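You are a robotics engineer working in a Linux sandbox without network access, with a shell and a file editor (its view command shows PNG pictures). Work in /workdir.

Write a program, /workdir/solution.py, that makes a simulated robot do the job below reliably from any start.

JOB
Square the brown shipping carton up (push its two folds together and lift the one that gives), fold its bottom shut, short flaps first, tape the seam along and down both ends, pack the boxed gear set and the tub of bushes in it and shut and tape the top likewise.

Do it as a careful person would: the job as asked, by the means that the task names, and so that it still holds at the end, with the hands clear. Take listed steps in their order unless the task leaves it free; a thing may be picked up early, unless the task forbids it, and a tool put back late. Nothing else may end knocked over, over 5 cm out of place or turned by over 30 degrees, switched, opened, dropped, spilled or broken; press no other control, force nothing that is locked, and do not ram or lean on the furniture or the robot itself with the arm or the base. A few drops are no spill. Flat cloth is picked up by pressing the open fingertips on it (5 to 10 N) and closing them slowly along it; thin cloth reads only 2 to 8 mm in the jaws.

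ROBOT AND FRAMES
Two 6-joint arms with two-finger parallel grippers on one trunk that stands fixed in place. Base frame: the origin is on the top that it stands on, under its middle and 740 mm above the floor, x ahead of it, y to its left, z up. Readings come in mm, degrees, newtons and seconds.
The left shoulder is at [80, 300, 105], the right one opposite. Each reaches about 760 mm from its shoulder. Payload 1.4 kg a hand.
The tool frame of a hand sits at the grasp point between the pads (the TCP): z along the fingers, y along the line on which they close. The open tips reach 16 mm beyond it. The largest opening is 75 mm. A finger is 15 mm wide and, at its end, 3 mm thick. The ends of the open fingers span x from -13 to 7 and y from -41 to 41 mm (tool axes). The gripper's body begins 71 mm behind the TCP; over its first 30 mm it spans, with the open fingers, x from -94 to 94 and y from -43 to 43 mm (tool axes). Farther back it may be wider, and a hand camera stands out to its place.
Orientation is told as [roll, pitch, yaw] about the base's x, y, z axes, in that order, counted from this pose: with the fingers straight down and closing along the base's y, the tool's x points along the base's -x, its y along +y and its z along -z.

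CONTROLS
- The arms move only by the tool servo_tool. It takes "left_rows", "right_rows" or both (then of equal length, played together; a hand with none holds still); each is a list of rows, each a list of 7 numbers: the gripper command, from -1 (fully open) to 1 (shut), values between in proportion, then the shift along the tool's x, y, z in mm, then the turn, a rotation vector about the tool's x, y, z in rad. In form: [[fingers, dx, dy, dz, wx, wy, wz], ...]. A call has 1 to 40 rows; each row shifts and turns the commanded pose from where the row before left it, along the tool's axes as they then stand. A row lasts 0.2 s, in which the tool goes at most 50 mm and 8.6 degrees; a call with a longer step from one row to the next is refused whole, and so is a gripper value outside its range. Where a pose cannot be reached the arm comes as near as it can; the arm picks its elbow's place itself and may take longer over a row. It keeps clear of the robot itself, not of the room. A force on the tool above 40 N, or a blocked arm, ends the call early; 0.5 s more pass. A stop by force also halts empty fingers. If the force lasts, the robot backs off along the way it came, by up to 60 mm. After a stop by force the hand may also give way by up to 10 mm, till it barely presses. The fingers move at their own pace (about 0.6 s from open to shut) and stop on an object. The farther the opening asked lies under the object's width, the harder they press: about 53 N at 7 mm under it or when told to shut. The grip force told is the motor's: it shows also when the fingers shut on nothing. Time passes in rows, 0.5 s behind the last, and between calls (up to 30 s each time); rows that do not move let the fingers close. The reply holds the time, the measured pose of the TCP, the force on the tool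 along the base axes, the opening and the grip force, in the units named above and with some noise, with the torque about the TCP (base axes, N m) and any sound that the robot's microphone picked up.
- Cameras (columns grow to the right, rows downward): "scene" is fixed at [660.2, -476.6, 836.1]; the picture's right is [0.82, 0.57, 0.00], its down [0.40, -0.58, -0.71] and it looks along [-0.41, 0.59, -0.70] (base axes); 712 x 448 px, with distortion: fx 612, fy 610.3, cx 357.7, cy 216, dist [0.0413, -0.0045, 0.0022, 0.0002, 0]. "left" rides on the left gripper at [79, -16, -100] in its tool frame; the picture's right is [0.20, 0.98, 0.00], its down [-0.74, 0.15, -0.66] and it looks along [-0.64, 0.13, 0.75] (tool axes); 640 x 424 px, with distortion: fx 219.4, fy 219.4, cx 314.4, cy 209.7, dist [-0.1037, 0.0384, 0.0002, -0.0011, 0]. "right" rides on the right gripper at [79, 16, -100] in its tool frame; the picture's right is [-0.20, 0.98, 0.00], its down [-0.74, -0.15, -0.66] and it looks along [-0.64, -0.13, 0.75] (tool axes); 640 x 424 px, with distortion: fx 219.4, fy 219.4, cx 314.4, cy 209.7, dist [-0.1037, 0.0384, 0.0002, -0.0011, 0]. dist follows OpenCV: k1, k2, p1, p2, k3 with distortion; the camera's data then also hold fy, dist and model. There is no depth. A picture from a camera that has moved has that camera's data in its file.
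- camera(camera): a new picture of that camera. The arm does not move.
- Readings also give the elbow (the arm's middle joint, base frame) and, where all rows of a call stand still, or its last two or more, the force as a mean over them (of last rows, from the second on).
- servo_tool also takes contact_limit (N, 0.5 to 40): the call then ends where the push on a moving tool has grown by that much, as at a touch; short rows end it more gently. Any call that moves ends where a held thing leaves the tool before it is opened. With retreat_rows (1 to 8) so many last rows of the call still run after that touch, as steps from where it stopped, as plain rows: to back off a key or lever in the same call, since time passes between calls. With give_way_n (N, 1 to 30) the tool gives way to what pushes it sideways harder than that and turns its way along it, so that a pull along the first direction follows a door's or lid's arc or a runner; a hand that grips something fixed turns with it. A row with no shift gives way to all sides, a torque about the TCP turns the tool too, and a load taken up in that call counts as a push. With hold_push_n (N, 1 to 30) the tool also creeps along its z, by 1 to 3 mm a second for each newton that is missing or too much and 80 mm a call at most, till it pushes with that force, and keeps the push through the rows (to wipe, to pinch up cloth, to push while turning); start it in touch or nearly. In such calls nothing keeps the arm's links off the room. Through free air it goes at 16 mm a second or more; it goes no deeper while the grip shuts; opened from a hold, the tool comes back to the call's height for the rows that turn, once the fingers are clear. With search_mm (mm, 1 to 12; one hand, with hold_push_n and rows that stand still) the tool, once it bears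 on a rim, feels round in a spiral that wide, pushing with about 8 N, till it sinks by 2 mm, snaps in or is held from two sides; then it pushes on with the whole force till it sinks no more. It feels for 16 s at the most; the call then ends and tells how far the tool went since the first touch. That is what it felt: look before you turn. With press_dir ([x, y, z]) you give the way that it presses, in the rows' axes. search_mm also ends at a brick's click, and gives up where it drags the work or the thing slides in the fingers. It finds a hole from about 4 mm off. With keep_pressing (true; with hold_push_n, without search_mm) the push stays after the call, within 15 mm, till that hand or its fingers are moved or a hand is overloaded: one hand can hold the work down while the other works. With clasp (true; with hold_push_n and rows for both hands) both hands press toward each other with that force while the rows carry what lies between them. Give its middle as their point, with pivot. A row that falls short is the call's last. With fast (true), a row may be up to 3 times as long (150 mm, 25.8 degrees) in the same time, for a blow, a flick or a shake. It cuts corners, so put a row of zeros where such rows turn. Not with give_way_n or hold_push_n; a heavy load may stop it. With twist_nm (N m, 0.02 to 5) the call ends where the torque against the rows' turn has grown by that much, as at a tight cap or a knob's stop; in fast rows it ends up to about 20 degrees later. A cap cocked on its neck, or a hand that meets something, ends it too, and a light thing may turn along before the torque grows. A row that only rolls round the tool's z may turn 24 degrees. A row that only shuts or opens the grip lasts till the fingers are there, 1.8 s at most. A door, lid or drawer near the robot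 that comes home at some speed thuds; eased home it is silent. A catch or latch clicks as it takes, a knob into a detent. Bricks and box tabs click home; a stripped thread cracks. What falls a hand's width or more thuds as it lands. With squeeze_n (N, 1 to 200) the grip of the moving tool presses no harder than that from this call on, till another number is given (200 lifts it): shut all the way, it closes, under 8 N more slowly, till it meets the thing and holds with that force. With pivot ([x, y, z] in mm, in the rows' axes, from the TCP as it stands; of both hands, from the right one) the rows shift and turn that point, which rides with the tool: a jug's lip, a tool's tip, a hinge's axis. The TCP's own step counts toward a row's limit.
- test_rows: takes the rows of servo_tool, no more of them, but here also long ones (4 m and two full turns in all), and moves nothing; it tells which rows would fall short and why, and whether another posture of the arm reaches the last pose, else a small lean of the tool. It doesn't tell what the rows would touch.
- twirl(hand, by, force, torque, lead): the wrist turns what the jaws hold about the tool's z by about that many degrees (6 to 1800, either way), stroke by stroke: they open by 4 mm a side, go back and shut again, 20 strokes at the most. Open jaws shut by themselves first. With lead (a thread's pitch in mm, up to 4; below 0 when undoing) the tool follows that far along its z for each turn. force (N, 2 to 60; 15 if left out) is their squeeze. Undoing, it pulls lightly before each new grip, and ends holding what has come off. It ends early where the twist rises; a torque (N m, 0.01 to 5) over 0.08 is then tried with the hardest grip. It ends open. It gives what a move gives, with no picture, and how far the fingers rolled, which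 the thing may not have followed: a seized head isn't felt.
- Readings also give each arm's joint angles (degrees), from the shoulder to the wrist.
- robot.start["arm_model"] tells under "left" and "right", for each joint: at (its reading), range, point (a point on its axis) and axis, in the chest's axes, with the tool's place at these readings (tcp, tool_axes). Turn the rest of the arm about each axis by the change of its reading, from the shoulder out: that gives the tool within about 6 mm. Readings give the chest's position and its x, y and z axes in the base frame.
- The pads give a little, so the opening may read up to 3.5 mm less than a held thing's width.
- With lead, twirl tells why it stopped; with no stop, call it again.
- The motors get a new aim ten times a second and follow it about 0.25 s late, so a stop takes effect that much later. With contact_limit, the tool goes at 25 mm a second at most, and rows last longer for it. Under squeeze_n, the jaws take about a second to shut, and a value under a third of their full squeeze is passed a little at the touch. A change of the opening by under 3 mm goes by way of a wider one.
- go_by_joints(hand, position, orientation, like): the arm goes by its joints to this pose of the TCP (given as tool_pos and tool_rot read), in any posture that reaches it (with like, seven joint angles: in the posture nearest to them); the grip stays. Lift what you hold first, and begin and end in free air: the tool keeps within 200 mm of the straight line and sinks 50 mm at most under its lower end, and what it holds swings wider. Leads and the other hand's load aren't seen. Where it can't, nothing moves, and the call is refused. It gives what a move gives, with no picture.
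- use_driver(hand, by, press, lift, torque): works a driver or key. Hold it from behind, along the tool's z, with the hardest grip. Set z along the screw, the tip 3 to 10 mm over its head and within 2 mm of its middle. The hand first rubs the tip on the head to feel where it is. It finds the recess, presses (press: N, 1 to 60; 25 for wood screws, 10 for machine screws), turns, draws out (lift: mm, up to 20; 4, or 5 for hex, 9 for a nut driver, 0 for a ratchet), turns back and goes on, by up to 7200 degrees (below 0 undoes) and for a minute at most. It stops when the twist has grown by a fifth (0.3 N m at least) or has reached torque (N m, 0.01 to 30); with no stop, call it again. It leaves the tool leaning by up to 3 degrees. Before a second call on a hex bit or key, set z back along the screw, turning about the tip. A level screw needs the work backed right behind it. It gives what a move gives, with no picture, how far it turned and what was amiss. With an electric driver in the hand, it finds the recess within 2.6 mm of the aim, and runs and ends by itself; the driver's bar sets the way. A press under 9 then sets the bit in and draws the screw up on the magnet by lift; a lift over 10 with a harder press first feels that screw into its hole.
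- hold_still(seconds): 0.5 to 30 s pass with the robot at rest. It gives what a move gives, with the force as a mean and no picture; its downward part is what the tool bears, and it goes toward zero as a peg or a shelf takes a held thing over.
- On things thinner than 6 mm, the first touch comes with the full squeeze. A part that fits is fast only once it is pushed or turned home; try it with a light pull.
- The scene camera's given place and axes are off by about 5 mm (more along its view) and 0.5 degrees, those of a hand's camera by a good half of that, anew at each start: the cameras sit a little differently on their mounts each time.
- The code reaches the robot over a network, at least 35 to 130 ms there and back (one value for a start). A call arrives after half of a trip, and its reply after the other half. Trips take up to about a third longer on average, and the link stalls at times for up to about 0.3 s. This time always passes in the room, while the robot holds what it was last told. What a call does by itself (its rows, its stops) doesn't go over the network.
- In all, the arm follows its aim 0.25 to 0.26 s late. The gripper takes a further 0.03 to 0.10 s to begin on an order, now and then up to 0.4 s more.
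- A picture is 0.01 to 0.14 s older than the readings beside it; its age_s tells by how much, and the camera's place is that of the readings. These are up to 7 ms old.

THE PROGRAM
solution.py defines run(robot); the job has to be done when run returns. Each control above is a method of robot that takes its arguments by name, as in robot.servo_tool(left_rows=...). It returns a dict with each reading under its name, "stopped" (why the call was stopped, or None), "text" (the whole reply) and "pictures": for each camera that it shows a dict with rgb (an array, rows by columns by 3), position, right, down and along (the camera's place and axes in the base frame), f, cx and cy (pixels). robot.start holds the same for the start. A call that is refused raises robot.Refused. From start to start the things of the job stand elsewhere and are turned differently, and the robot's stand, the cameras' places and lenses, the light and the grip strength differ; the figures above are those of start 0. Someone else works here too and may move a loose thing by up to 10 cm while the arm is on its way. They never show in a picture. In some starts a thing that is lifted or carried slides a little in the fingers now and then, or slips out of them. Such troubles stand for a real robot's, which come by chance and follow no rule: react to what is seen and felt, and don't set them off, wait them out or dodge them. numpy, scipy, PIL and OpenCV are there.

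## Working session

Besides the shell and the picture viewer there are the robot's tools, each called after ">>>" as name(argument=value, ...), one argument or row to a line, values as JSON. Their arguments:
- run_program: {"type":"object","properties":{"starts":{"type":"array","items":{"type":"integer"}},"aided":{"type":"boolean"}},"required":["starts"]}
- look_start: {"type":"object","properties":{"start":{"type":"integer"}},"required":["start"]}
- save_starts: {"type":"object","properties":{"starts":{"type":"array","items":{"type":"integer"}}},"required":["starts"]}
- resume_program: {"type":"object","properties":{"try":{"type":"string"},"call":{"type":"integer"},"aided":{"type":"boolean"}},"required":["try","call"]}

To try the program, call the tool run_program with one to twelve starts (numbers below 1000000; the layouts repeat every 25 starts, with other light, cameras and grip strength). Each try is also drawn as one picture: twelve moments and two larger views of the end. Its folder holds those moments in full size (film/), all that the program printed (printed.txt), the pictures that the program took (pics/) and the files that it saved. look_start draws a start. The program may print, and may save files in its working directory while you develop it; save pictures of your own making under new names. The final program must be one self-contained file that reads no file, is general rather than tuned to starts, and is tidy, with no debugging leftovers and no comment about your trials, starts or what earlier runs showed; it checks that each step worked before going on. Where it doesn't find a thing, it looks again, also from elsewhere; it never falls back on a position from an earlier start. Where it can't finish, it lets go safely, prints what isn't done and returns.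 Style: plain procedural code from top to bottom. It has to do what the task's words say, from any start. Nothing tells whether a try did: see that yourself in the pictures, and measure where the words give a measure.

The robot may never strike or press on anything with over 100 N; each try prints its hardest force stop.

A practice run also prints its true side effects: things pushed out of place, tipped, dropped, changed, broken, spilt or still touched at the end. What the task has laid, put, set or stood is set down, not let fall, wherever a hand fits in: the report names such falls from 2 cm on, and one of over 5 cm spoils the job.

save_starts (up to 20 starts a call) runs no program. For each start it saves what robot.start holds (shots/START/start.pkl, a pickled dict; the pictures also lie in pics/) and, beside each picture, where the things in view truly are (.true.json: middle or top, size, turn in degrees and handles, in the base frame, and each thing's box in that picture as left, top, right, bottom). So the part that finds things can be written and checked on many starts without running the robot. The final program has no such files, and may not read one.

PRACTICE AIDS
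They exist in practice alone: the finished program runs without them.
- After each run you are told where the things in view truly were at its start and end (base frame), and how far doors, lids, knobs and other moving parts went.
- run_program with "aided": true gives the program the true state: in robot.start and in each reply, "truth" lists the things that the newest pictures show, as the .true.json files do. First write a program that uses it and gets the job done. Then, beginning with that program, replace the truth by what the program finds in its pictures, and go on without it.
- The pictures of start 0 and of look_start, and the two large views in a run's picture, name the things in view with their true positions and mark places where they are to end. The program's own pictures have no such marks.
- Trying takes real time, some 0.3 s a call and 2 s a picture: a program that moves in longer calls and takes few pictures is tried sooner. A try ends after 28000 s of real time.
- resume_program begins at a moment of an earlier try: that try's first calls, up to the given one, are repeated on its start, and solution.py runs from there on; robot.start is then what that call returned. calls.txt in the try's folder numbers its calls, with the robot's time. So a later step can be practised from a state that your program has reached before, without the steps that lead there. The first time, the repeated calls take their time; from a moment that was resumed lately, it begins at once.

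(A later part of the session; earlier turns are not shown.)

View /workdir/v/mall.png

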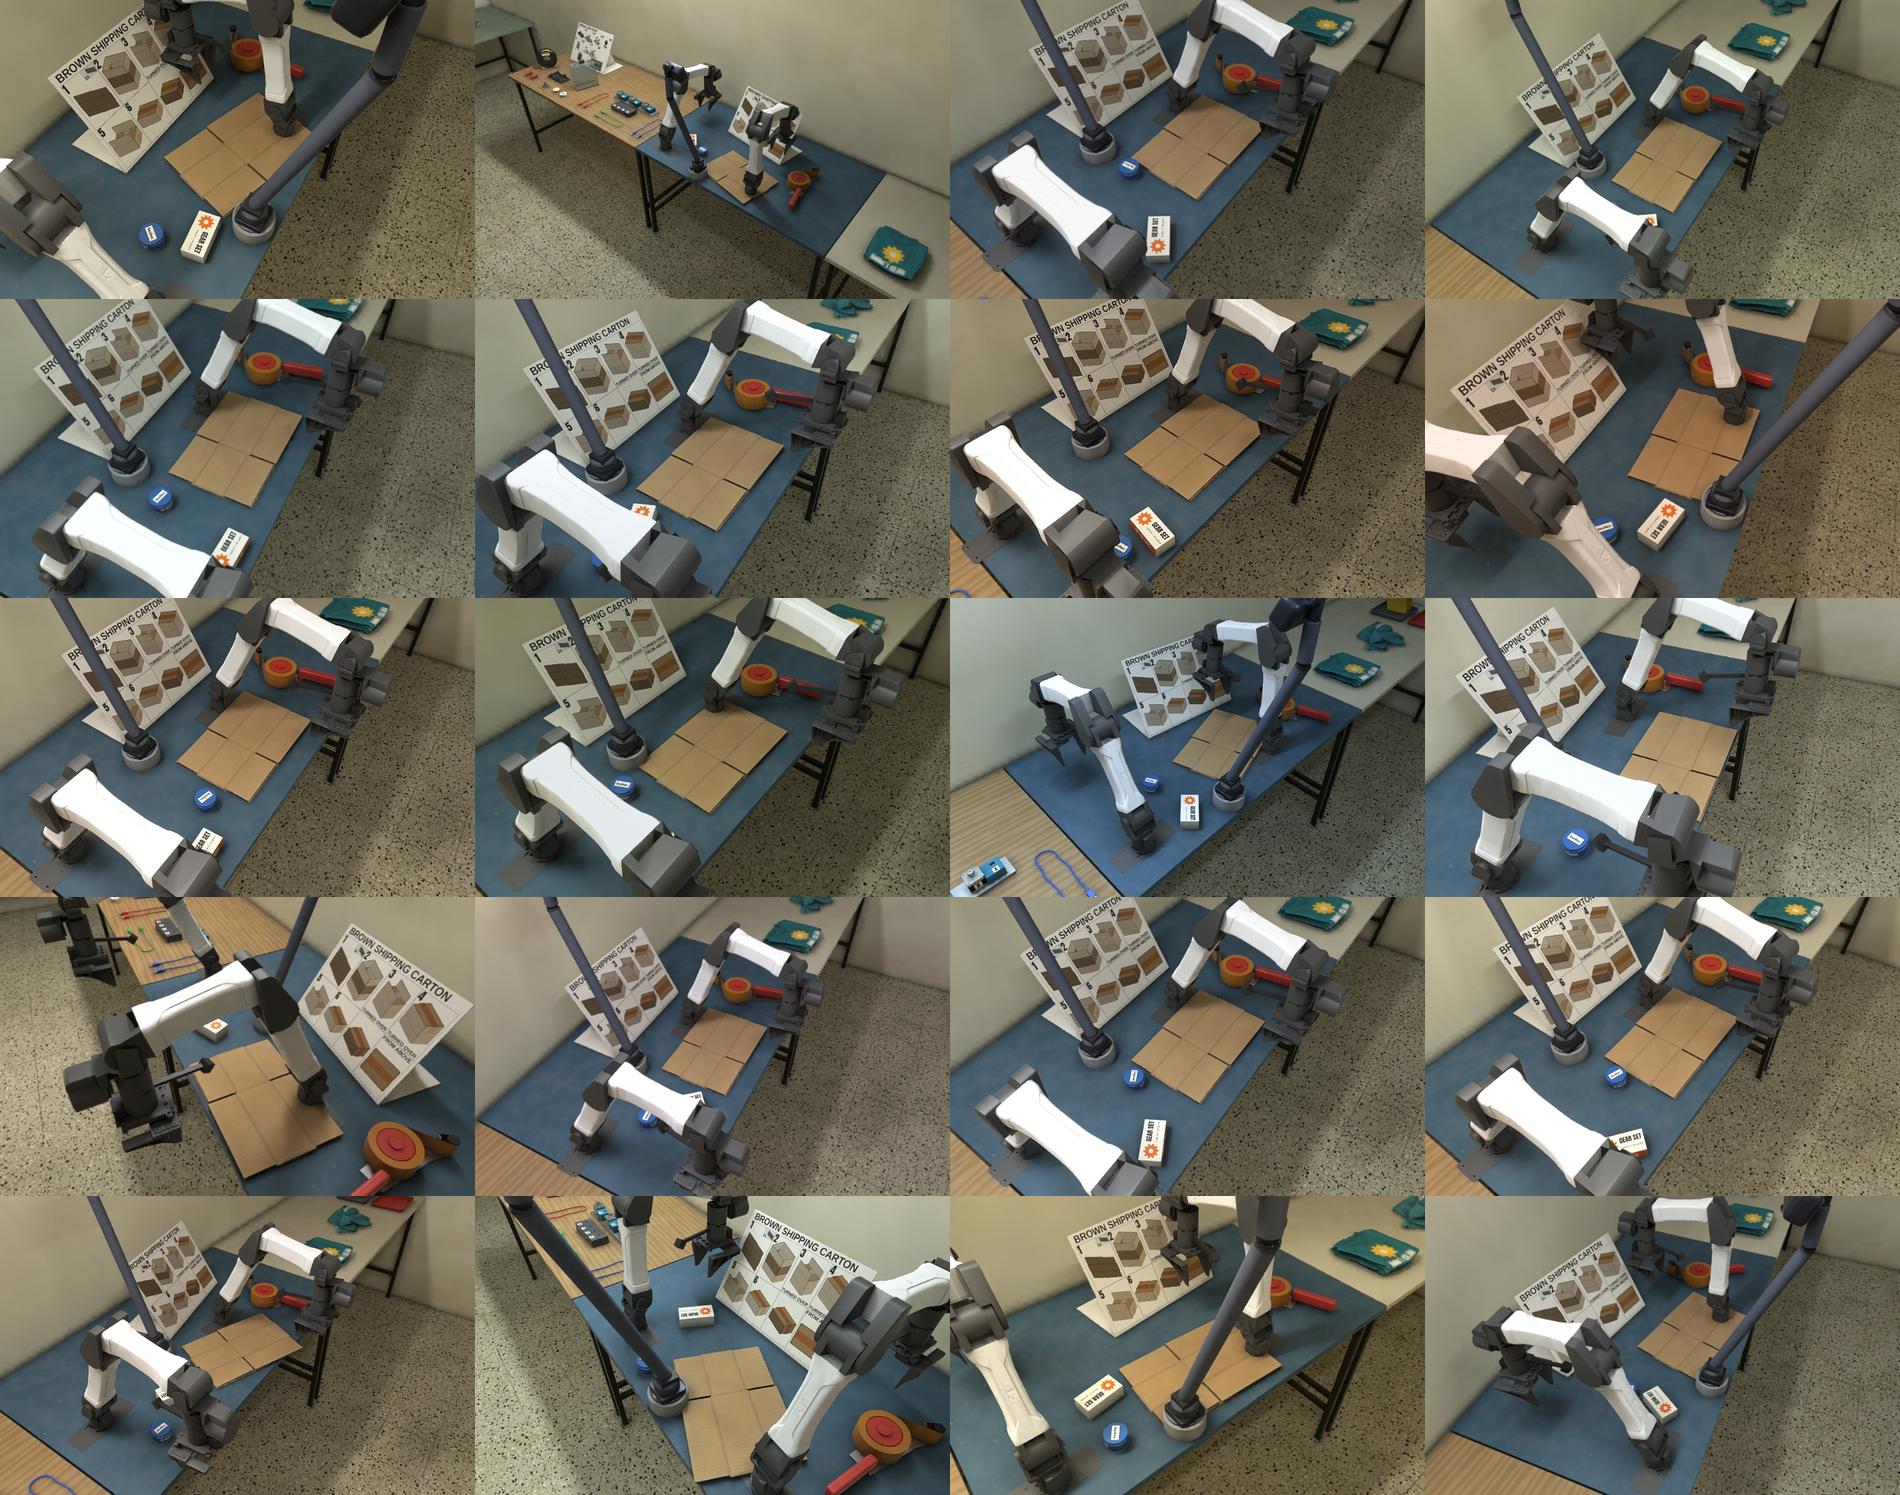

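```bash
cd /workdir; pip list 2>/dev/null; python3 -c "
import pickle,numpy as np,json
from PIL import Image
W=Image.new('RGB',(1600,900))
s=pickle.load(open('shots/17/start.pkl','rb'));W.paste(Image.fromarray(s['pictures']['scene']['rgb']).crop((500,298,700,448)).resize((800,600),Image.LANCZOS),(0,0))
s=pickle.load(open('shots/22/start.pkl','rb'));W.paste(Image.fromarray(s['pictures']['scene']['rgb']).crop((512,298,712,448)).resize((800,600),Image.LANCZOS),(800,0))
W=W.crop((0,0,1600,1400))
s=pickle.load(open('shots/17/start.pkl','rb'));W.paste(Image.fromarray(s['pictures']['scene']['rgb']).crop((440,30,712,310)).resize((800,800),Image.LANCZOS),(0,600))
s=pickle.load(open('shots/4/start.pkl','rb'));W.paste(Image.fromarray(s['pictures']['scene']['rgb']).crop((40,10,320,290)).resize((800,800),Image.LANCZOS),(800,600))
W.save('v/a.png')
for i in (9,21,4):
  T={}
  for c in ['scene','left','right']:
    for t in json.load(open(f'shots/{i}/pics/000_{c}.true.json'))['things']: T[t['name']]=t
  for t in T.values(): t.pop('box',0); print(t)
  print()
"
```

```text
{'name': 'brown shipping carton', 'centre': [215.0, 140.0, 2.0], 'size': [210.0, 96.0, 4.0], 'yaw': 90.0, 'tilt': 0, 'foot_top_z': [0.0, 4.0]}
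{'name': 'boxed gear set', 'centre': [346.0, -104.0, 18.0], 'size': [104.0, 54.0, 36.0], 'yaw': 88.0, 'tilt': 0, 'foot_top_z': [0.0, 36.0]}
{'name': 'brown shipping carton inside', 'top': [257.0, 140.0, 79.0], 'size': [198.0, 138.0], 'yaw': 90.0}
{'name': 'tub of bushes', 'centre': [132.0, -51.0, 19.0], 'size': [55.0, 55.0, 38.0], 'yaw': 80.0, 'tilt': 0, 'foot_top_z': [0.0, 38.0]}
{'name': 'brown shipping carton back bottom flap', 'centre': [301.0, 290.0, 11.0], 'handles': [[331.0, 324.0, 11.0]], 'moves': 'turns', 'axis': [0.0, 1.0, 0.0], 'pivot': [263.0, 290.0, 11.0], 'now': 0.0, 'shut_open': [90.0, 0.0]}
{'name': 'blue plug', 'centre': [325.0, -496.0, 7.0], 'size': [15.0, 13.0, 37.0], 'yaw': -90.0, 'tilt': 90, 'foot_top_z': [0.0, 13.0]}
{'name': 'brown shipping carton back wall', 'centre': [215.0, 290.0, 11.0], 'moves': 'turns', 'axis': [1.0, 0.0, 0.0], 'pivot': [215.0, 395.0, 9.0], 'now': 178.0, 'shut_open': [90.0, 0.0]}
{'name': 'brown shipping carton front bottom flap', 'centre': [301.0, 140.0, 2.0], 'handles': [[331.0, 106.0, 2.0]], 'moves': 'turns', 'axis': [0.0, -1.0, 0.0], 'pivot': [263.0, 140.0, 2.0], 'now': 0.0, 'shut_open': [90.0, 0.0]}
{'name': 'brown shipping carton left bottom flap', 'centre': [297.0, 110.0, 8.0], 'handles': [[327.0, 134.0, 9.0]], 'moves': 'turns', 'axis': [0.0, 1.0, 0.03], 'pivot': [259.0, 110.0, 8.0], 'now': 0.0, 'shut_open': [90.0, 0.0]}
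{'name': 'brown shipping carton left wall', 'centre': [215.0, 110.0, 8.0], 'moves': 'turns', 'axis': [1.0, 0.0, 0.0], 'pivot': [215.0, 185.0, 9.0], 'now': 2.0, 'shut_open': [90.0, 0.0]}
{'name': 'brown shipping carton back top flap', 'centre': [129.0, 290.0, 11.0], 'handles': [[99.0, 290.0, 11.0]], 'moves': 'turns', 'axis': [0.0, -1.0, 0.0], 'pivot': [167.0, 290.0, 11.0], 'now': 0.0, 'shut_open': [90.0, 0.0]}
{'name': 'blue motor lead', 'centre': [201.0, -470.0, 3.0], 'corners': [[299.0, -496.0, 7.0], [299.0, -444.0, 7.0], [122.0, -452.0, 2.0], [119.0, -490.0, 2.0]], 'top_z': 7.0}
{'name': 'brown shipping carton front top flap', 'centre': [129.0, 140.0, 2.0], 'handles': [[99.0, 140.0, 2.0]], 'moves': 'turns', 'axis': [0.0, 1.0, 0.0], 'pivot': [167.0, 140.0, 2.0], 'now': 0.0, 'shut_open': [90.0, 0.0]}
{'name': 'brown shipping carton left top flap', 'centre': [133.0, 110.0, 8.0], 'handles': [[103.0, 110.0, 8.0]], 'moves': 'turns', 'axis': [0.0, -1.0, -0.03], 'pivot': [171.0, 110.0, 8.0], 'now': 0.0, 'shut_open': [90.0, 0.0]}
{'name': 'red tape gun', 'centre': [186.0, 541.0, 29.0], 'size': [307.0, 125.0, 58.0], 'yaw': -170.0, 'tilt': 0, 'foot_top_z': [0.0, 58.0], 'handles': [[275.0, 574.0, 29.0]]}

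{'name': 'boxed gear set', 'centre': [170.0, -103.0, 18.0], 'size': [104.0, 54.0, 36.0], 'yaw': -115.0, 'tilt': 0, 'foot_top_z': [0.0, 36.0]}
{'name': 'brown shipping carton inside', 'top': [224.0, 119.0, 79.0], 'size': [198.0, 138.0], 'yaw': 67.0}
{'name': 'tub of bushes', 'centre': [239.0, -238.0, 19.0], 'size': [55.0, 55.0, 38.0], 'yaw': 83.0, 'tilt': 0, 'foot_top_z': [0.0, 38.0]}
{'name': 'brown shipping carton right bottom flap', 'centre': [331.0, 269.0, 4.0], 'handles': [[349.0, 236.0, 4.0]], 'moves': 'turns', 'axis': [-0.38, -0.92, -0.03], 'pivot': [296.0, 284.0, 4.0], 'now': -0.0, 'shut_open': [90.0, 0.0]}
{'name': 'brown shipping carton back bottom flap', 'centre': [323.0, 240.0, 11.0], 'handles': [[363.0, 260.0, 11.0]], 'moves': 'turns', 'axis': [0.38, 0.92, 0.0], 'pivot': [288.0, 255.0, 11.0], 'now': 0.0, 'shut_open': [90.0, 0.0]}
{'name': 'brown shipping carton back wall', 'centre': [243.0, 273.0, 11.0], 'moves': 'turns', 'axis': [0.92, -0.38, 0.0], 'pivot': [284.0, 370.0, 9.0], 'now': 178.0, 'shut_open': [90.0, 0.0]}
{'name': 'brown shipping carton back top flap', 'centre': [163.0, 307.0, 11.0], 'handles': [[136.0, 318.0, 11.0]], 'moves': 'turns', 'axis': [-0.38, -0.92, 0.0], 'pivot': [199.0, 292.0, 11.0], 'now': 0.0, 'shut_open': [90.0, 0.0]}
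{'name': 'blue plug', 'centre': [275.0, -546.0, 7.0], 'size': [15.0, 13.0, 37.0], 'yaw': -90.0, 'tilt': 90, 'foot_top_z': [0.0, 13.0]}
{'name': 'brown shipping carton front bottom flap', 'centre': [265.0, 102.0, 2.0], 'handles': [[280.0, 59.0, 2.0]], 'moves': 'turns', 'axis': [-0.38, -0.92, 0.0], 'pivot': [230.0, 116.0, 2.0], 'now': 0.0, 'shut_open': [90.0, 0.0]}
{'name': 'brown shipping carton left bottom flap', 'centre': [250.0, 75.0, 8.0], 'handles': [[287.0, 86.0, 9.0]], 'moves': 'turns', 'axis': [0.38, 0.92, 0.03], 'pivot': [215.0, 90.0, 8.0], 'now': 0.0, 'shut_open': [90.0, 0.0]}
{'name': 'brown shipping carton left wall', 'centre': [174.0, 107.0, 8.0], 'moves': 'turns', 'axis': [0.92, -0.38, 0.0], 'pivot': [203.0, 176.0, 9.0], 'now': 2.0, 'shut_open': [90.0, 0.0]}
{'name': 'brown shipping carton front top flap', 'centre': [106.0, 168.0, 2.0], 'handles': [[78.0, 180.0, 2.0]], 'moves': 'turns', 'axis': [0.38, 0.92, 0.0], 'pivot': [141.0, 153.0, 2.0], 'now': 0.0, 'shut_open': [90.0, 0.0]}
{'name': 'red tape gun', 'centre': [159.0, 515.0, 29.0], 'size': [307.0, 125.0, 58.0], 'yaw': -179.0, 'tilt': 0, 'foot_top_z': [0.0, 58.0], 'handles': [[253.0, 533.0, 29.0]]}
{'name': 'blue motor lead', 'centre': [151.0, -520.0, 3.0], 'corners': [[249.0, -546.0, 7.0], [249.0, -494.0, 7.0], [72.0, -502.0, 2.0], [69.0, -540.0, 2.0]], 'top_z': 7.0}
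{'name': 'brown shipping carton left top flap', 'centre': [98.0, 139.0, 8.0], 'handles': [[70.0, 150.0, 8.0]], 'moves': 'turns', 'axis': [-0.38, -0.92, -0.03], 'pivot': [133.0, 124.0, 8.0], 'now': 0.0, 'shut_open': [90.0, 0.0]}

{'name': 'brown shipping carton', 'centre': [129.0, -94.0, 2.0], 'size': [210.0, 96.0, 4.0], 'yaw': -88.0, 'tilt': 0, 'foot_top_z': [0.0, 4.0]}
{'name': 'boxed gear set', 'centre': [231.0, 242.0, 18.0], 'size': [104.0, 54.0, 36.0], 'yaw': 177.0, 'tilt': 0, 'foot_top_z': [0.0, 36.0]}
{'name': 'brown shipping carton inside', 'top': [87.0, -96.0, 79.0], 'size': [198.0, 138.0], 'yaw': -88.0}
{'name': 'tub of bushes', 'centre': [196.0, 110.0, 19.0], 'size': [55.0, 55.0, 38.0], 'yaw': -18.0, 'tilt': 0, 'foot_top_z': [0.0, 38.0]}
{'name': 'brown shipping carton back top flap', 'centre': [221.0, -241.0, 11.0], 'handles': [[251.0, -240.0, 11.0]], 'moves': 'turns', 'axis': [-0.04, 1.0, 0.0], 'pivot': [183.0, -242.0, 11.0], 'now': 0.0, 'shut_open': [90.0, 0.0]}
{'name': 'red tape gun', 'centre': [238.0, -459.0, 29.0], 'size': [307.0, 125.0, 58.0], 'yaw': 13.0, 'tilt': 0, 'foot_top_z': [0.0, 58.0], 'handles': [[151.0, -497.0, 29.0]]}
{'name': 'carton leaflet', 'centre': [507.0, -64.0, 133.0], 'size': [420.0, 193.0, 265.0], 'yaw': -86.0, 'tilt': 0, 'foot_top_z': [0.0, 265.0]}
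{'name': 'brown shipping carton back wall', 'centre': [135.0, -244.0, 11.0], 'moves': 'turns', 'axis': [-1.0, -0.04, 0.0], 'pivot': [139.0, -349.0, 9.0], 'now': 178.0, 'shut_open': [90.0, 0.0]}
{'name': 'brown shipping carton front top flap', 'centre': [216.0, -91.0, 2.0], 'handles': [[245.0, -90.0, 2.0]], 'moves': 'turns', 'axis': [0.04, -1.0, 0.0], 'pivot': [177.0, -93.0, 2.0], 'now': 0.0, 'shut_open': [90.0, 0.0]}
{'name': 'brown shipping carton left top flap', 'centre': [211.0, -61.0, 8.0], 'handles': [[240.0, -60.0, 8.0]], 'moves': 'turns', 'axis': [-0.04, 1.0, -0.03], 'pivot': [172.0, -63.0, 8.0], 'now': 0.0, 'shut_open': [90.0, 0.0]}
{'name': 'blue motor lead', 'centre': [149.0, 520.0, 3.0], 'corners': [[51.0, 546.0, 7.0], [51.0, 494.0, 7.0], [228.0, 502.0, 2.0], [231.0, 540.0, 2.0]], 'top_z': 7.0}
{'name': 'brown shipping carton back bottom flap', 'centre': [49.0, -247.0, 11.0], 'handles': [[20.0, -283.0, 11.0]], 'moves': 'turns', 'axis': [0.04, -1.0, 0.0], 'pivot': [87.0, -246.0, 11.0], 'now': 0.0, 'shut_open': [90.0, 0.0]}
{'name': 'brown shipping carton left wall', 'centre': [128.0, -64.0, 8.0], 'moves': 'turns', 'axis': [-1.0, -0.04, 0.0], 'pivot': [131.0, -139.0, 9.0], 'now': 2.0, 'shut_open': [90.0, 0.0]}
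{'name': 'brown shipping carton front bottom flap', 'centre': [43.0, -98.0, 2.0], 'handles': [[12.0, -65.0, 2.0]], 'moves': 'turns', 'axis': [-0.04, 1.0, 0.0], 'pivot': [81.0, -96.0, 2.0], 'now': 0.0, 'shut_open': [90.0, 0.0]}
{'name': 'brown shipping carton left bottom flap', 'centre': [46.0, -67.0, 8.0], 'handles': [[17.0, -92.0, 9.0]], 'moves': 'turns', 'axis': [0.04, -1.0, 0.03], 'pivot': [84.0, -66.0, 8.0], 'now': 0.0, 'shut_open': [90.0, 0.0]}
```

View /workdir/v/a.png

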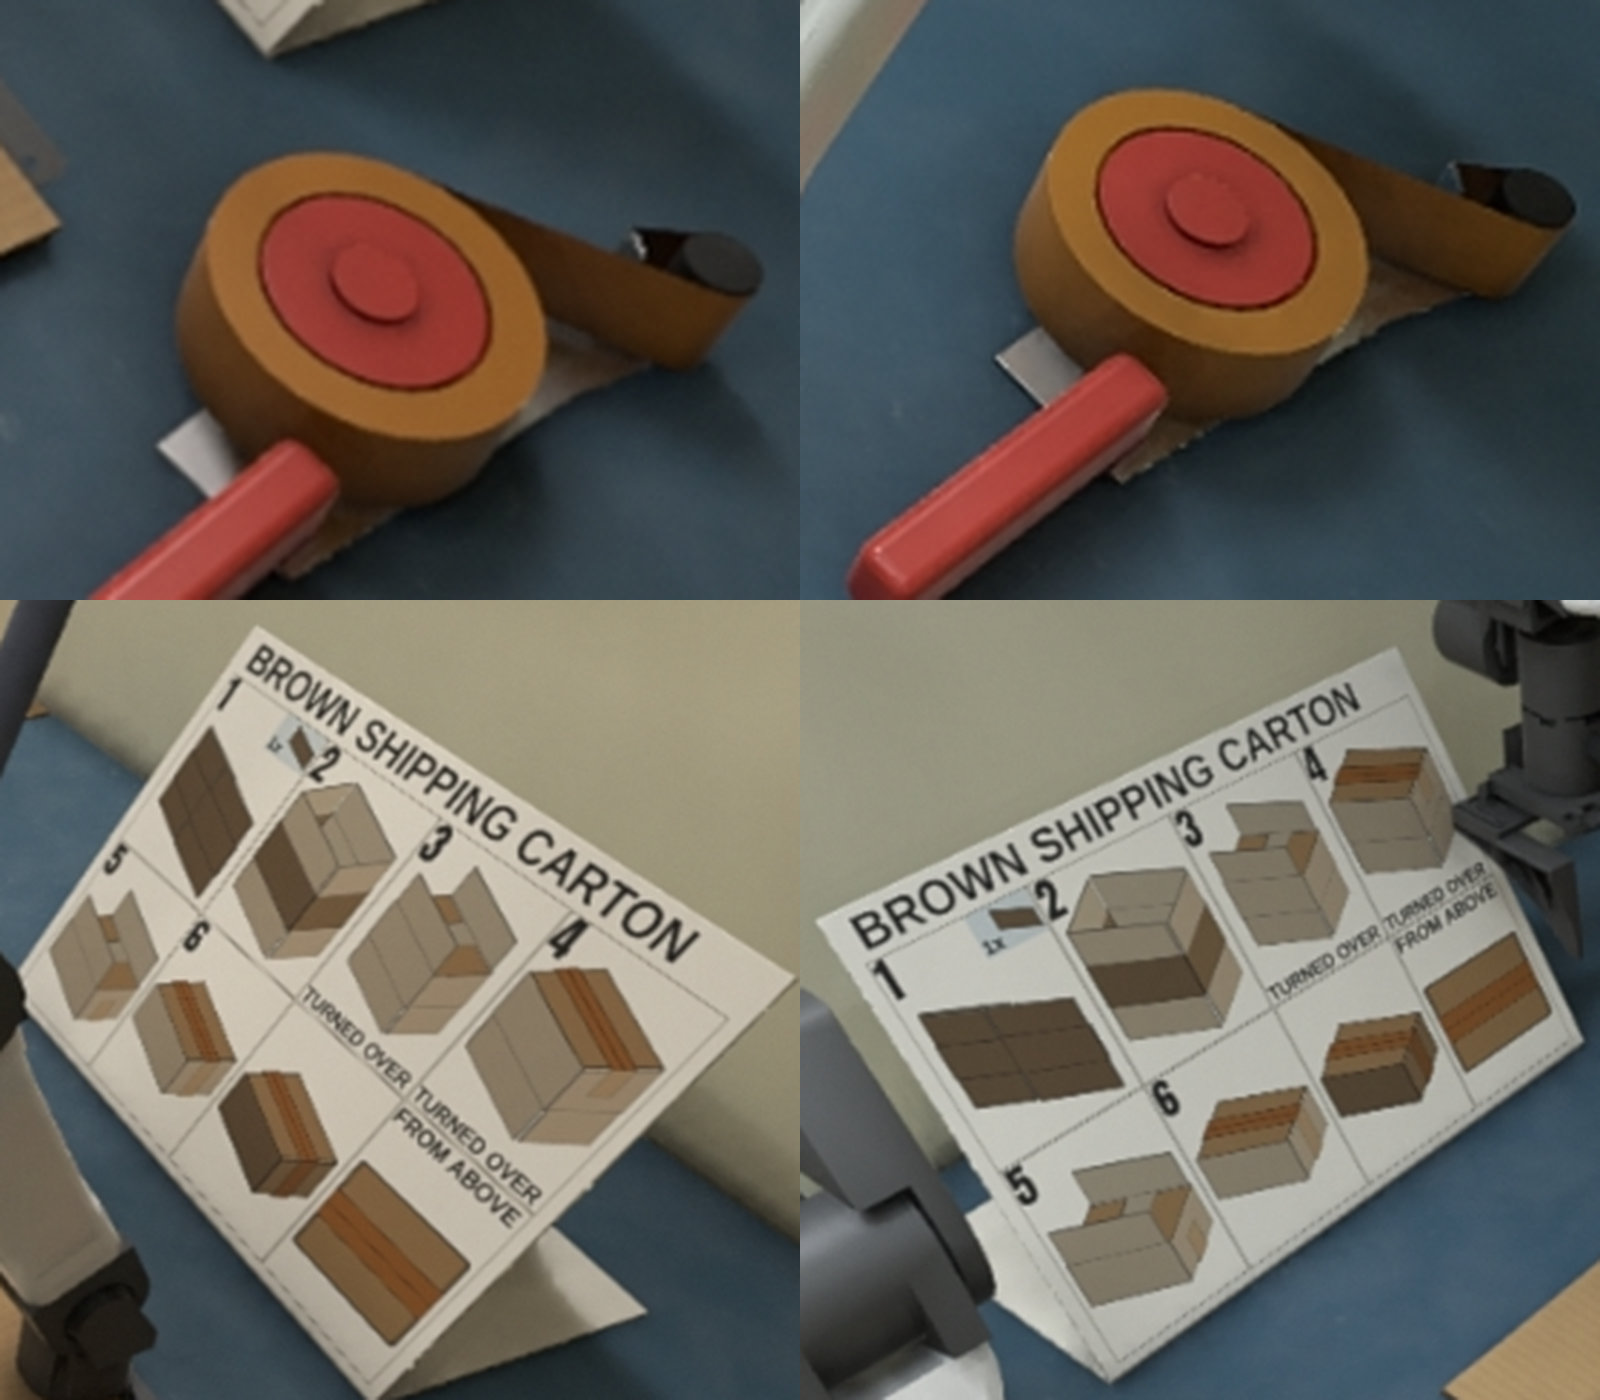

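```bash
mkdir -p /workdir/src && cd /workdir && cat > solution.py <<'EOF'
import numpy as np, time, pickle
from scipy.spatial.transform import Rotation as Rot
R0=np.diag([-1.,1,-1])
def Rof(rpy): return Rot.from_euler('xyz',rpy,degrees=True).as_matrix()@R0
def run(robot):
    print([a for a in dir(robot) if not a.startswith('_')])
    def show(r,h='left'):
        print(round(time.time()-t0,2),r['t'],r[h+'_tool_pos'],r[h+'_tool_rot'],r[h+'_ft_force'],r[h+'_joint angles'],r['stopped'],list(r['pictures']),len(r.get('truth',[])))
    t0=time.time()
    show(robot.start)
    r=robot.servo_tool(left_rows=[[-1,0,0,0,0,0,0]]); show(r); print(r['text']); print(r.keys())
    for i in range(3):
        r=robot.servo_tool(left_rows=[[-1,0,0,0,0,0,0]]); show(r)
    for d in ([0,0,-20],[0,0,20],[0,0,-20],[0,0,20],[20,0,0],[-20,0,0],[0,20,0],[0,-20,0],[0,0,-2],[0,0,-2],[0,0,-2],[0,0,-2],[0,0,-2],[0,2,0],[0,2,0],[0,2,0],[0,2,0],[0,2,0]):
        r=robot.servo_tool(left_rows=[[-1,*d,0,0,0]]); print(d,end=' '); show(r)
    r=robot.test_rows(left_rows=[[-1,0,0,-200,0,0,0]]); print(r)
    for p,o in (([250,520,150],[0,0,0]),([150,520,150],[0,0,30]),([120,560,110],[0,0,90]),([60,580,110],[0,0,90]),([20,520,110],[0,0,170])):
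        try:
            r=robot.go_by_joints(hand='left',position=p,orientation=o); print(p,o); show(r)
        except robot.Refused as e: print('ref',e); continue
        r=robot.camera(camera='left'); print(round(time.time()-t0,2), r.keys())
    print(r['text'])
    print(r.get('truth'))
    r=robot.camera(camera='scene'); print(round(time.time()-t0,2))
    r=robot.hold_still(seconds=10); show(r)
EOF
```

```text
(no output)
```

>>> run_program(
  starts=[9],
  aided=true,
)

```text
start 9: the program ran to its end; ended at 34 s after 35 calls; force stops 0; side effects: none; picture: runs/003_start9/film.png
truly, at the start (base frame, mm): brown shipping carton middle [215.0, 140.0, 2.0], turned 90.0 degrees; boxed gear set middle [346.0, -104.0, 18.0], turned 88.0 degrees; brown shipping carton inside top [257.0, 140.0, 79.0], turned 90.0 degrees; tub of bushes middle [132.0, -51.0, 19.0], turned 80.0 degrees; brown shipping carton back bottom flap middle [301.0, 290.0, 11.0], turned to 0.0 degrees (shut 90.0, open 0.0); blue plug middle [325.0, -444.0, 7.0], turned -90.0 degrees; brown shipping carton back wall middle [215.0, 290.0, 11.0], turned to 178.0 degrees (shut 90.0, open 0.0); brown shipping carton front bottom flap middle [301.0, 140.0, 2.0], turned to 0.0 degrees (shut 90.0, open 0.0); brown shipping carton left bottom flap middle [297.0, 110.0, 8.0], turned to 0.0 degrees (shut 90.0, open 0.0); blue plug middle [325.0, -496.0, 7.0], turned -90.0 degrees; brown shipping carton left wall middle [215.0, 110.0, 8.0], turned to 2.0 degrees (shut 90.0, open 0.0); brown shipping carton back top flap middle [129.0, 290.0, 11.0], turned to 0.0 degrees (shut 90.0, open 0.0); blue motor lead middle [201.0, -470.0, 3.0]; brown shipping carton front top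 flap middle [129.0, 140.0, 2.0], turned to 0.0 degrees (shut 90.0, open 0.0); brown shipping carton left top flap middle [133.0, 110.0, 8.0], turned to 0.0 degrees (shut 90.0, open 0.0); red tape gun middle [186.0, 541.0, 29.0], turned -170.0 degrees
truly, at the end (base frame, mm): brown shipping carton middle [215.0, 140.0, 2.0], turned 90.0 degrees; boxed gear set middle [346.0, -104.0, 18.0], turned 88.0 degrees; brown shipping carton inside top [257.0, 140.0, 79.0], turned 90.0 degrees; tub of bushes middle [132.0, -51.0, 19.0], turned 80.0 degrees; red tape gun middle [186.0, 541.0, 29.0], turned -170.0 degrees; blue plug middle [325.0, -444.0, 7.0], turned -90.0 degrees; blue plug middle [325.0, -496.0, 7.0], turned -90.0 degrees; brown shipping carton right top flap middle [133.0, 320.0, 4.0], turned to -0.0 degrees (shut 90.0, open 0.0); brown shipping carton back top flap middle [129.0, 290.0, 11.0], turned to 0.0 degrees (shut 90.0, open 0.0); blue motor lead middle [201.0, -470.0, 3.0]; brown shipping carton back wall middle [215.0, 290.0, 11.0], turned to 178.0 degrees (shut 90.0, open 0.0); carton leaflet middle [-164.0, 215.0, 133.0], turned 90.0 degrees; brown shipping carton back bottom flap middle [301.0, 290.0, 11.0], turned to 0.0 degrees (shut 90.0, open 0.0); brown shipping carton front top flap middle [129.0, 140.0, 2.0], turned to 0.0 degrees (shut 90.0, open 0.0); brown shipping carton left bottom flap middle [297.0, 110.0, 8.0], turned to 0.0 degrees (shut 90.0, open 0.0); brown shipping carton left top flap middle [133.0, 110.0, 8.0], turned to 0.0 degrees (shut 90.0, open 0.0)
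truly, parts that move: brown shipping carton back bottom flap turns from 90 (shut) to 0 (open) degrees: 0 at the start, 0 to 0 on the way, 0 at the end; brown shipping carton back wall turns from 90 (shut) to 0 (open) degrees: 178 at the start, 178 to 178 on the way, 178 at the end; brown shipping carton front bottom flap turns from 90 (shut) to 0 (open) degrees: 0 at the start, 0 to 0 on the way, 0 at the end; brown shipping carton left bottom flap turns from 90 (shut) to 0 (open) degrees: 0 at the start, 0 to 0 on the way, 0 at the end; brown shipping carton left wall turns from 90 (shut) to 0 (open) degrees: 2 at the start, 2 to 2 on the way, 2 at the end; brown shipping carton back top flap turns from 90 (shut) to 0 (open) degrees: 0 at the start, 0 to 0 on the way, 0 at the end; brown shipping carton front top flap turns from 90 (shut) to 0 (open) degrees: 0 at the start, 0 to 0 on the way, 0 at the end; brown shipping carton left top flap turns from 90 (shut) to 0 (open) degrees: 0 at the start, 0 to 0 on the way, 0 at the end
, 'tilt': 0, 'foot_top_z': [0.0, 38.0]}, {'name': 'red tape gun', 'centre': [186.0, 541.0, 29.0], 'size': [307.0, 125.0, 58.0], 'yaw': -170.0, 'tilt': 0, 'foot_top_z': [0.0, 58.0], 'handles': [[275.0, 574.0, 29.0]]}, {'name': 'blue plug', 'centre': [325.0, -444.0, 7.0], 'size': [15.0, 13.0, 37.0], 'yaw': -90.0, 'tilt': 90, 'foot_top_z': [0.0, 13.0]}, {'name': 'blue plug', 'centre': [325.0, -496.0, 7.0], 'size': [15.0, 13.0, 37.0], 'yaw': -90.0, 'tilt': 90, 'foot_top_z': [0.0, 13.0]}, {'name': 'brown shipping carton right top flap', 'centre': [133.0, 320.0, 4.0], 'handles': [[103.0, 320.0, 4.0]], 'moves': 'turns', 'axis': [0.0, 1.0, 0.03], 'pivot': [171.0, 320.0, 4.0], 'now': -0.0, 'shut_open': [90.0, 0.0]}, {'name': 'brown shipping carton back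 top flap', 'centre': [129.0, 290.0, 11.0], 'handles': [[99.0, 290.0, 11.0]], 'moves': 'turns', 'axis': [0.0, -1.0, 0.0], 'pivot': [167.0, 290.0, 11.0], 'now': 0.0, 'shut_open': [90.0, 0.0]}, {'name': 'blue motor lead', 'centre': [201.0, -470.0, 3.0], 'corners': [[299.0, -496.0, 7.0], [299.0, -444.0, 7.0], [122.0, -452.0, 2.0], [119.0, -490.0, 2.0]], 'top_z': 7.0}, {'name': 'brown shipping carton back wall', 'centre': [215.0, 290.0, 11.0], 'moves': 'turns', 'axis': [1.0, 0.0, 0.0], 'pivot': [215.0, 395.0, 9.0], 'now': 178.0, 'shut_open': [90.0, 0.0]}, {'name': 'carton leaflet', 'centre': [-164.0, 215.0, 133.0], 'size': [420.0, 193.0, 265.0], 'yaw': 90.0, 'tilt': 0, 'foot_top_z': [0.0, 265.0]}, {'name': 'brown shipping carton back bottom flap', 'centre': [301.0, 290.0, 11.0], 'handles': [[331.0, 324.0, 11.0]], 'moves': 'turns', 'axis': [0.0, 1.0, 0.0], 'pivot': [263.0, 290.0, 11.0], 'now': 0.0, 'shut_open': [90.0, 0.0]}, {'name': 'brown shipping carton front top flap', 'centre': [129.0, 140.0, 2.0], 'handles': [[99.0, 140.0, 2.0]], 'moves': 'turns', 'axis': [0.0, 1.0, 0.0], 'pivot': [167.0, 140.0, 2.0], 'now': 0.0, 'shut_open': [90.0, 0.0]}, {'name': 'brown shipping carton left bottom flap', 'centre': [297.0, 110.0, 8.0], 'handles': [[327.0, 134.0, 9.0]], 'moves': 'turns', 'axis': [0.0, 1.0, 0.03], 'pivot': [259.0, 110.0, 8.0], 'now': 0.0, 'shut_open': [90.0, 0.0]}, {'name': 'brown shipping carton left top flap', 'centre': [133.0, 110.0, 8.0], 'handles': [[103.0, 110.0, 8.0]], 'moves': 'turns', 'axis': [0.0, -1.0, -0.03], 'pivot': [171.0, 110.0, 8.0], 'now': 0.0, 'shut_open': [90.0, 0.0]}]
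15.99
19.61 33.6 [19.3, 522.1, 111.0] [-0.2, -0.1, 169.3] [-1.6, 1.8, 1.0] [-110.1, -5.9, 0.0, 113.4, 72.4, 90.0, 59.2] None [] 16
```

```bash
cd /workdir; ls -R runs/003_start9; cut -c1-420 runs/003_start9/printed.txt; cat runs/003_start9/calls.txt | cut -c1-200 | head; python3 -c "
from PIL import Image
import glob
f=sorted(glob.glob('runs/003_start9/pics/*left.png'))[1:]
W=Image.new('RGB',(640*3,424*2))
for i,x in enumerate(f[-6:]): W.paste(Image.open(x),(640*(i%3),424*(i//3)))
W.save('v/a.png')"
```

```text
runs/003_start9:
calls.txt
film
film.png
pics
printed.txt
solution.py

runs/003_start9/film:
00_0s.png
01_5s.png
02_5s.png
03_11s.png
04_16s.png
05_16s.png
06_22s.png
07_22s.png
08_23s.png
09_34s.png
10_34s.png
11_34s.png

runs/003_start9/pics:
000_left.json
000_left.png
000_right.json
000_right.png
000_scene.json
000_scene.png
028_left.json
028_left.png
030_left.json
030_left.png
032_left.json
032_left.png
035_left.json
035_left.png
037_left.json
037_left.png
038_scene.json
038_scene.png
['Refused', 'start']
0.0 0.0 [397.0, 293.7, 113.2] [-0.8, 0.7, 0.3] [0.8, -0.2, 0.5] [0.6, 25.1, 0.0, 76.7, 78.9, 89.2, 0.9] None ['scene', 'right', 'left'] 16
0.38 0.8 [397.1, 293.5, 113.1] [-0.8, 0.7, 0.3] [-0.3, -0.1, 0.1] [0.6, 25.1, 0.0, 76.7, 78.9, 89.2, 0.9] None [] 16
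t: 0.8
left_tool_pos: [397.1, 293.5, 113.1]
left_tool_rot: [-0.8, 0.7, 0.3]
left_ft_force: [-0.3, -0.1, 0.1]
left_mean force: [0.2, -0.02, -0.24]
left_wrist_torque: [0.02, 0.0, 0.01]
left_opening: 74.9
left_grasp_force: 0.1
left_joint angles: [0.6, 25.1, 0.0, 76.7, 78.9, 89.2, 0.9]
left_elbow: [191.0, 298.2, 346.6]
right_tool_pos: [398.8, -294.1, 121.7]
right_tool_rot: [0.9, 0.8, -0.1]
right_ft_force: [0.8, 0.5, -0.5]
right_mean force: [-0.19, 0.36, -0.11]
right_wrist_torque: [0.02, 0.0, 0.01]
right_opening: 75.1
right_grasp_force: 0.0
right_joint angles: [0.5, 25.8, 0.0, 73.7, 81.3, 89.1, 0.6]
right_elbow: [195.1, -299.9, 344.9]
left joints allow a turn about the tool's z of: [120.0, -120.0]
chest position: [-0.0, 0.0, 105.1]
chest axes: [[1.0, 0.0, 0.0], [0.0, 1.0, 0.0], [0.0, 0.0, 1.0]]
dict_keys(['stopped', 'text', 't', 'left_tool_pos', 'left_tool_rot', 'left_ft_force', 'left_mean force', 'left_wrist_torque', 'left_opening', 'left_grasp_force', 'left_joint angles', 'left_elbow', 'right_tool_pos', 'right_tool_rot', 'right_ft_force', 'right_mean force', 'right_wrist_torque', 'right_opening', 'right_grasp_force', 'right_joint angles', 'right_elbow', "left joints allow a turn about the tool's z of", 'c
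0.72 1.6 [397.1, 293.5, 113.1] [-0.8, 0.7, 0.3] [0.0, -0.7, 0.3] [0.6, 25.1, 0.0, 76.7, 78.9, 89.2, 0.9] None [] 16
1.07 2.3 [397.1, 293.5, 113.1] [-0.8, 0.7, 0.3] [-0.1, 0.5, -0.1] [0.6, 25.1, 0.0, 76.7, 78.9, 89.2, 0.9] None [] 16
1.42 3.1 [397.1, 293.5, 113.1] [-0.8, 0.7, 0.3] [-0.1, -0.1, 0.6] [0.6, 25.1, 0.0, 76.7, 78.9, 89.2, 0.9] None [] 16
[0, 0, -20] 1.78 3.9 [399.0, 293.4, 129.4] [-0.8, 0.0, 0.3] [-3.8, 0.2, -1.6] [0.6, 25.1, 0.0, 72.8, 82.1, 89.2, 0.9] None [] 16
[0, 0, 20] 2.15 4.7 [394.3, 293.8, 117.7] [-0.8, 1.3, 0.3] [2.7, 0.1, 1.5] [0.6, 25.1, 0.0, 75.8, 80.4, 89.2, 0.9] None [] 16
[0, 0, -20] 2.52 5.5 [399.3, 293.3, 130.7] [-0.8, 0.0, 0.3] [-4.2, 0.1, -2.9] [0.6, 25.1, 0.0, 72.5, 82.3, 89.2, 0.9] None [] 16
[0, 0, 20] 3.19 6.2 [394.7, 293.5, 118.0] [-0.8, 1.2, 0.3] [2.8, 0.5, 2.0] [0.6, 25.1, 0.0, 75.7, 80.5, 89.2, 0.9] None [] 16
[20, 0, 0] 3.53 7.0 [376.1, 293.6, 108.6] [-0.8, 2.7, 0.2] [5.3, -0.2, 1.7] [0.6, 22.1, 0.0, 82.4, 78.2, 89.2, 0.8] None [] 16
[-20, 0, 0] 3.89 7.8 [395.1, 293.6, 115.2] [-0.8, -0.1, 0.3] [-5.2, -0.3, -2.8] [0.6, 23.8, 0.0, 77.9, 78.2, 89.2, 0.9] None [] 16
[0, 20, 0] 4.26 8.6 [395.0, 312.0, 114.5] [-0.8, 0.1, 1.2] [-6.8, -0.2, -3.9] [-2.3, 24.0, 0.0, 77.8, 78.3, 89.2, -1.1] None [] 16
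[0, -20, 0] 4.64 9.3 [394.4, 296.0, 114.5] [-0.8, 0.2, -0.5] [-6.3, 0.1, -2.5] [0.3, 24.0, 0.0, 77.8, 78.3, 89.2, -0.2] None [] 16
[0, 0, -2] 4.97 10.1 [394.6, 295.4, 115.3] [-0.8, 0.2, -0.2] [-6.4, -0.1, -2.3] [0.4, 24.0, 0.0, 77.7, 78.5, 89.2, 0.2] None [] 16
[0, 0, -2] 5.3 10.9 [395.6, 295.3, 118.6] [-0.8, 0.0, -0.1] [-7.5, 0.4, -3.2] [0.4, 24.1, 0.0, 76.7, 79.2, 89.2, 0.3] None [] 16
[0, 0, -2] 5.92 11.7 [394.9, 295.2, 119.7] [-0.8, 0.2, -0.1] [-8.2, -0.5, -3.1] [0.4, 24.1, 0.0, 76.5, 79.6, 89.2, 0.3] None [] 16
[0, 0, -2] 6.26 12.4 [394.6, 295.2, 121.4] [-0.8, 0.2, -0.1] [-7.3, 0.4, -2.9] [0.4, 24.1, 0.0, 76.2, 79.9, 89.2, 0.3] None [] 16
[0, 0, -2] 6.62 13.2 [395.7, 295.2, 124.4] [-0.8, 0.0, -0.1] [-6.0, 0.6, -3.2] [0.4, 24.2, 0.0, 75.3, 80.5, 89.2, 0.3] None [] 16
[0, 2, 0] 6.98 14.0 [395.1, 295.6, 125.0] [-0.8, 0.1, 0.0] [-6.7, 0.0, -4.1] [0.3, 24.2, 0.0, 75.2, 80.8, 89.2, 0.3] None [] 16
[0, 2, 0] 7.38 14.8 [395.2, 296.4, 124.9] [-0.8, 0.1, 0.1] [-5.7, -0.2, -3.0] [0.1, 24.2, 0.0, 75.2, 80.8, 89.2, 0.3] None [] 16
[0, 2, 0] 7.74 15.6 [395.3, 296.8, 125.0] [-0.8, 0.1, 0.2] [-5.3, -1.3, -2.1] [0.1, 24.2, 0.0, 75.1, 80.8, 89.2, 0.2] None [] 16
[0, 2, 0] 8.08 16.3 [395.5, 299.1, 125.0] [-0.8, 0.1, 0.5] [-6.4, -1.7, -2.4] [-0.2, 24.2, 0.0, 75.1, 80.8, 89.2, 0.2] None [] 16
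[0, 2, 0] 8.72 17.1 [395.3, 300.0, 125.2] [-0.8, 0.1, 0.5] [-5.8, -1.0, -1.9] [-0.4, 24.2, 0.0, 75.1, 80.8, 89.2, 0.1] None [] 16
{'stopped': None, 'text': 'left hand would fall short: row 1 (row 1: joint 4 at its end (1 is at the shoulder); short by 172.0 mm and 0.0 degrees; no clear posture reaches the last pose from here)', 'left hand would fall short': 'row 1 (row 1: joint 4 at its end (1 is at the shoulder); short by 172.0 mm and 0.0 degrees; no clear posture reaches the last pose from here)', 'truth': [{'name': 'brown shipping carton', 'c
[250, 520, 150] [0, 0, 0]
9.45 18.4 [254.3, 523.2, 150.2] [0.7, -0.3, 2.9] [2.3, 2.8, 2.2] [-43.2, 11.8, 0.0, 85.7, 81.7, 90.3, -40.4] None [] 15
10.18 dict_keys(['stopped', 'text', 'taken', 'truth', 'pictures'])
[150, 520, 150] [0, 0, 30]
10.68 19.5 [151.2, 524.5, 152.1] [0.3, -0.2, 28.4] [1.7, 3.1, 3.1] [-62.0, 1.1, 0.0, 97.4, 81.2, 90.2, -33.6] None [] 16
11.46 dict_keys(['stopped', 'text', 'taken', 'truth', 'pictures'])
[120, 560, 110] [0, 0, 90]
11.96 20.6 [116.1, 558.8, 115.4] [0.2, -0.2, 85.5] [-0.3, 1.5, 1.8] [-78.8, 7.8, 0.0, 98.4, 73.6, 90.2, 6.7] None [] 16
12.57 dict_keys(['stopped', 'text', 'taken', 'truth', 'pictures'])
[60, 580, 110] [0, 0, 90]
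13.0 21.6 [61.6, 574.5, 109.4] [0.1, 0.5, 91.8] [-0.3, -4.7, -1.9] [-89.9, 10.6, 0.0, 96.6, 73.3, 90.1, 1.9] None [] 13
13.98 dict_keys(['stopped', 'text', 'taken', 'truth', 'pictures'])
[20, 520, 110] [0, 0, 170]
14.57 22.8 [18.3, 520.3, 112.0] [-0.3, -0.2, 165.4] [0.6, 2.5, 2.3] [-110.0, -5.9, 0.0, 113.1, 72.4, 90.0, 55.4] None [] 15
15.17 dict_keys(['stopped', 'text', 'taken', 'truth', 'pictures'])
taken
[{'name': 'brown shipping carton', 'centre': [215.0, 140.0, 2.0], 'size': [210.0, 96.0, 4.0], 'yaw': 90.0, 'tilt': 0, 'foot_top_z': [0.0, 4.0]}, {'name': 'boxed gear set', 'centre': [346.0, -104.0, 18.0], 'size': [104.0, 54.0, 36.0], 'yaw': 88.0, 'tilt': 0, 'foot_top_z': [0.0, 36.0]}, {'name': 'brown shipping carton inside', 'top': [257.0, 140.0, 79.0], 'size': [198.0, 138.0], 'yaw': 90.0}, {'name': 'tub of bushes', 
15.99
19.61 33.6 [19.3, 522.1, 111.0] [-0.2, -0.1, 169.3] [-1.6, 1.8, 1.0] [-110.1, -5.9, 0.0, 113.4, 72.4, 90.0, 59.2] None [] 16
1 0.8 s servo_tool
2 1.6 s servo_tool
3 2.3 s servo_tool
4 3.1 s servo_tool
5 3.9 s servo_tool
6 4.7 s servo_tool
7 5.5 s servo_tool
8 6.2 s servo_tool
9 7.0 s servo_tool
10 7.8 s servo_tool
```

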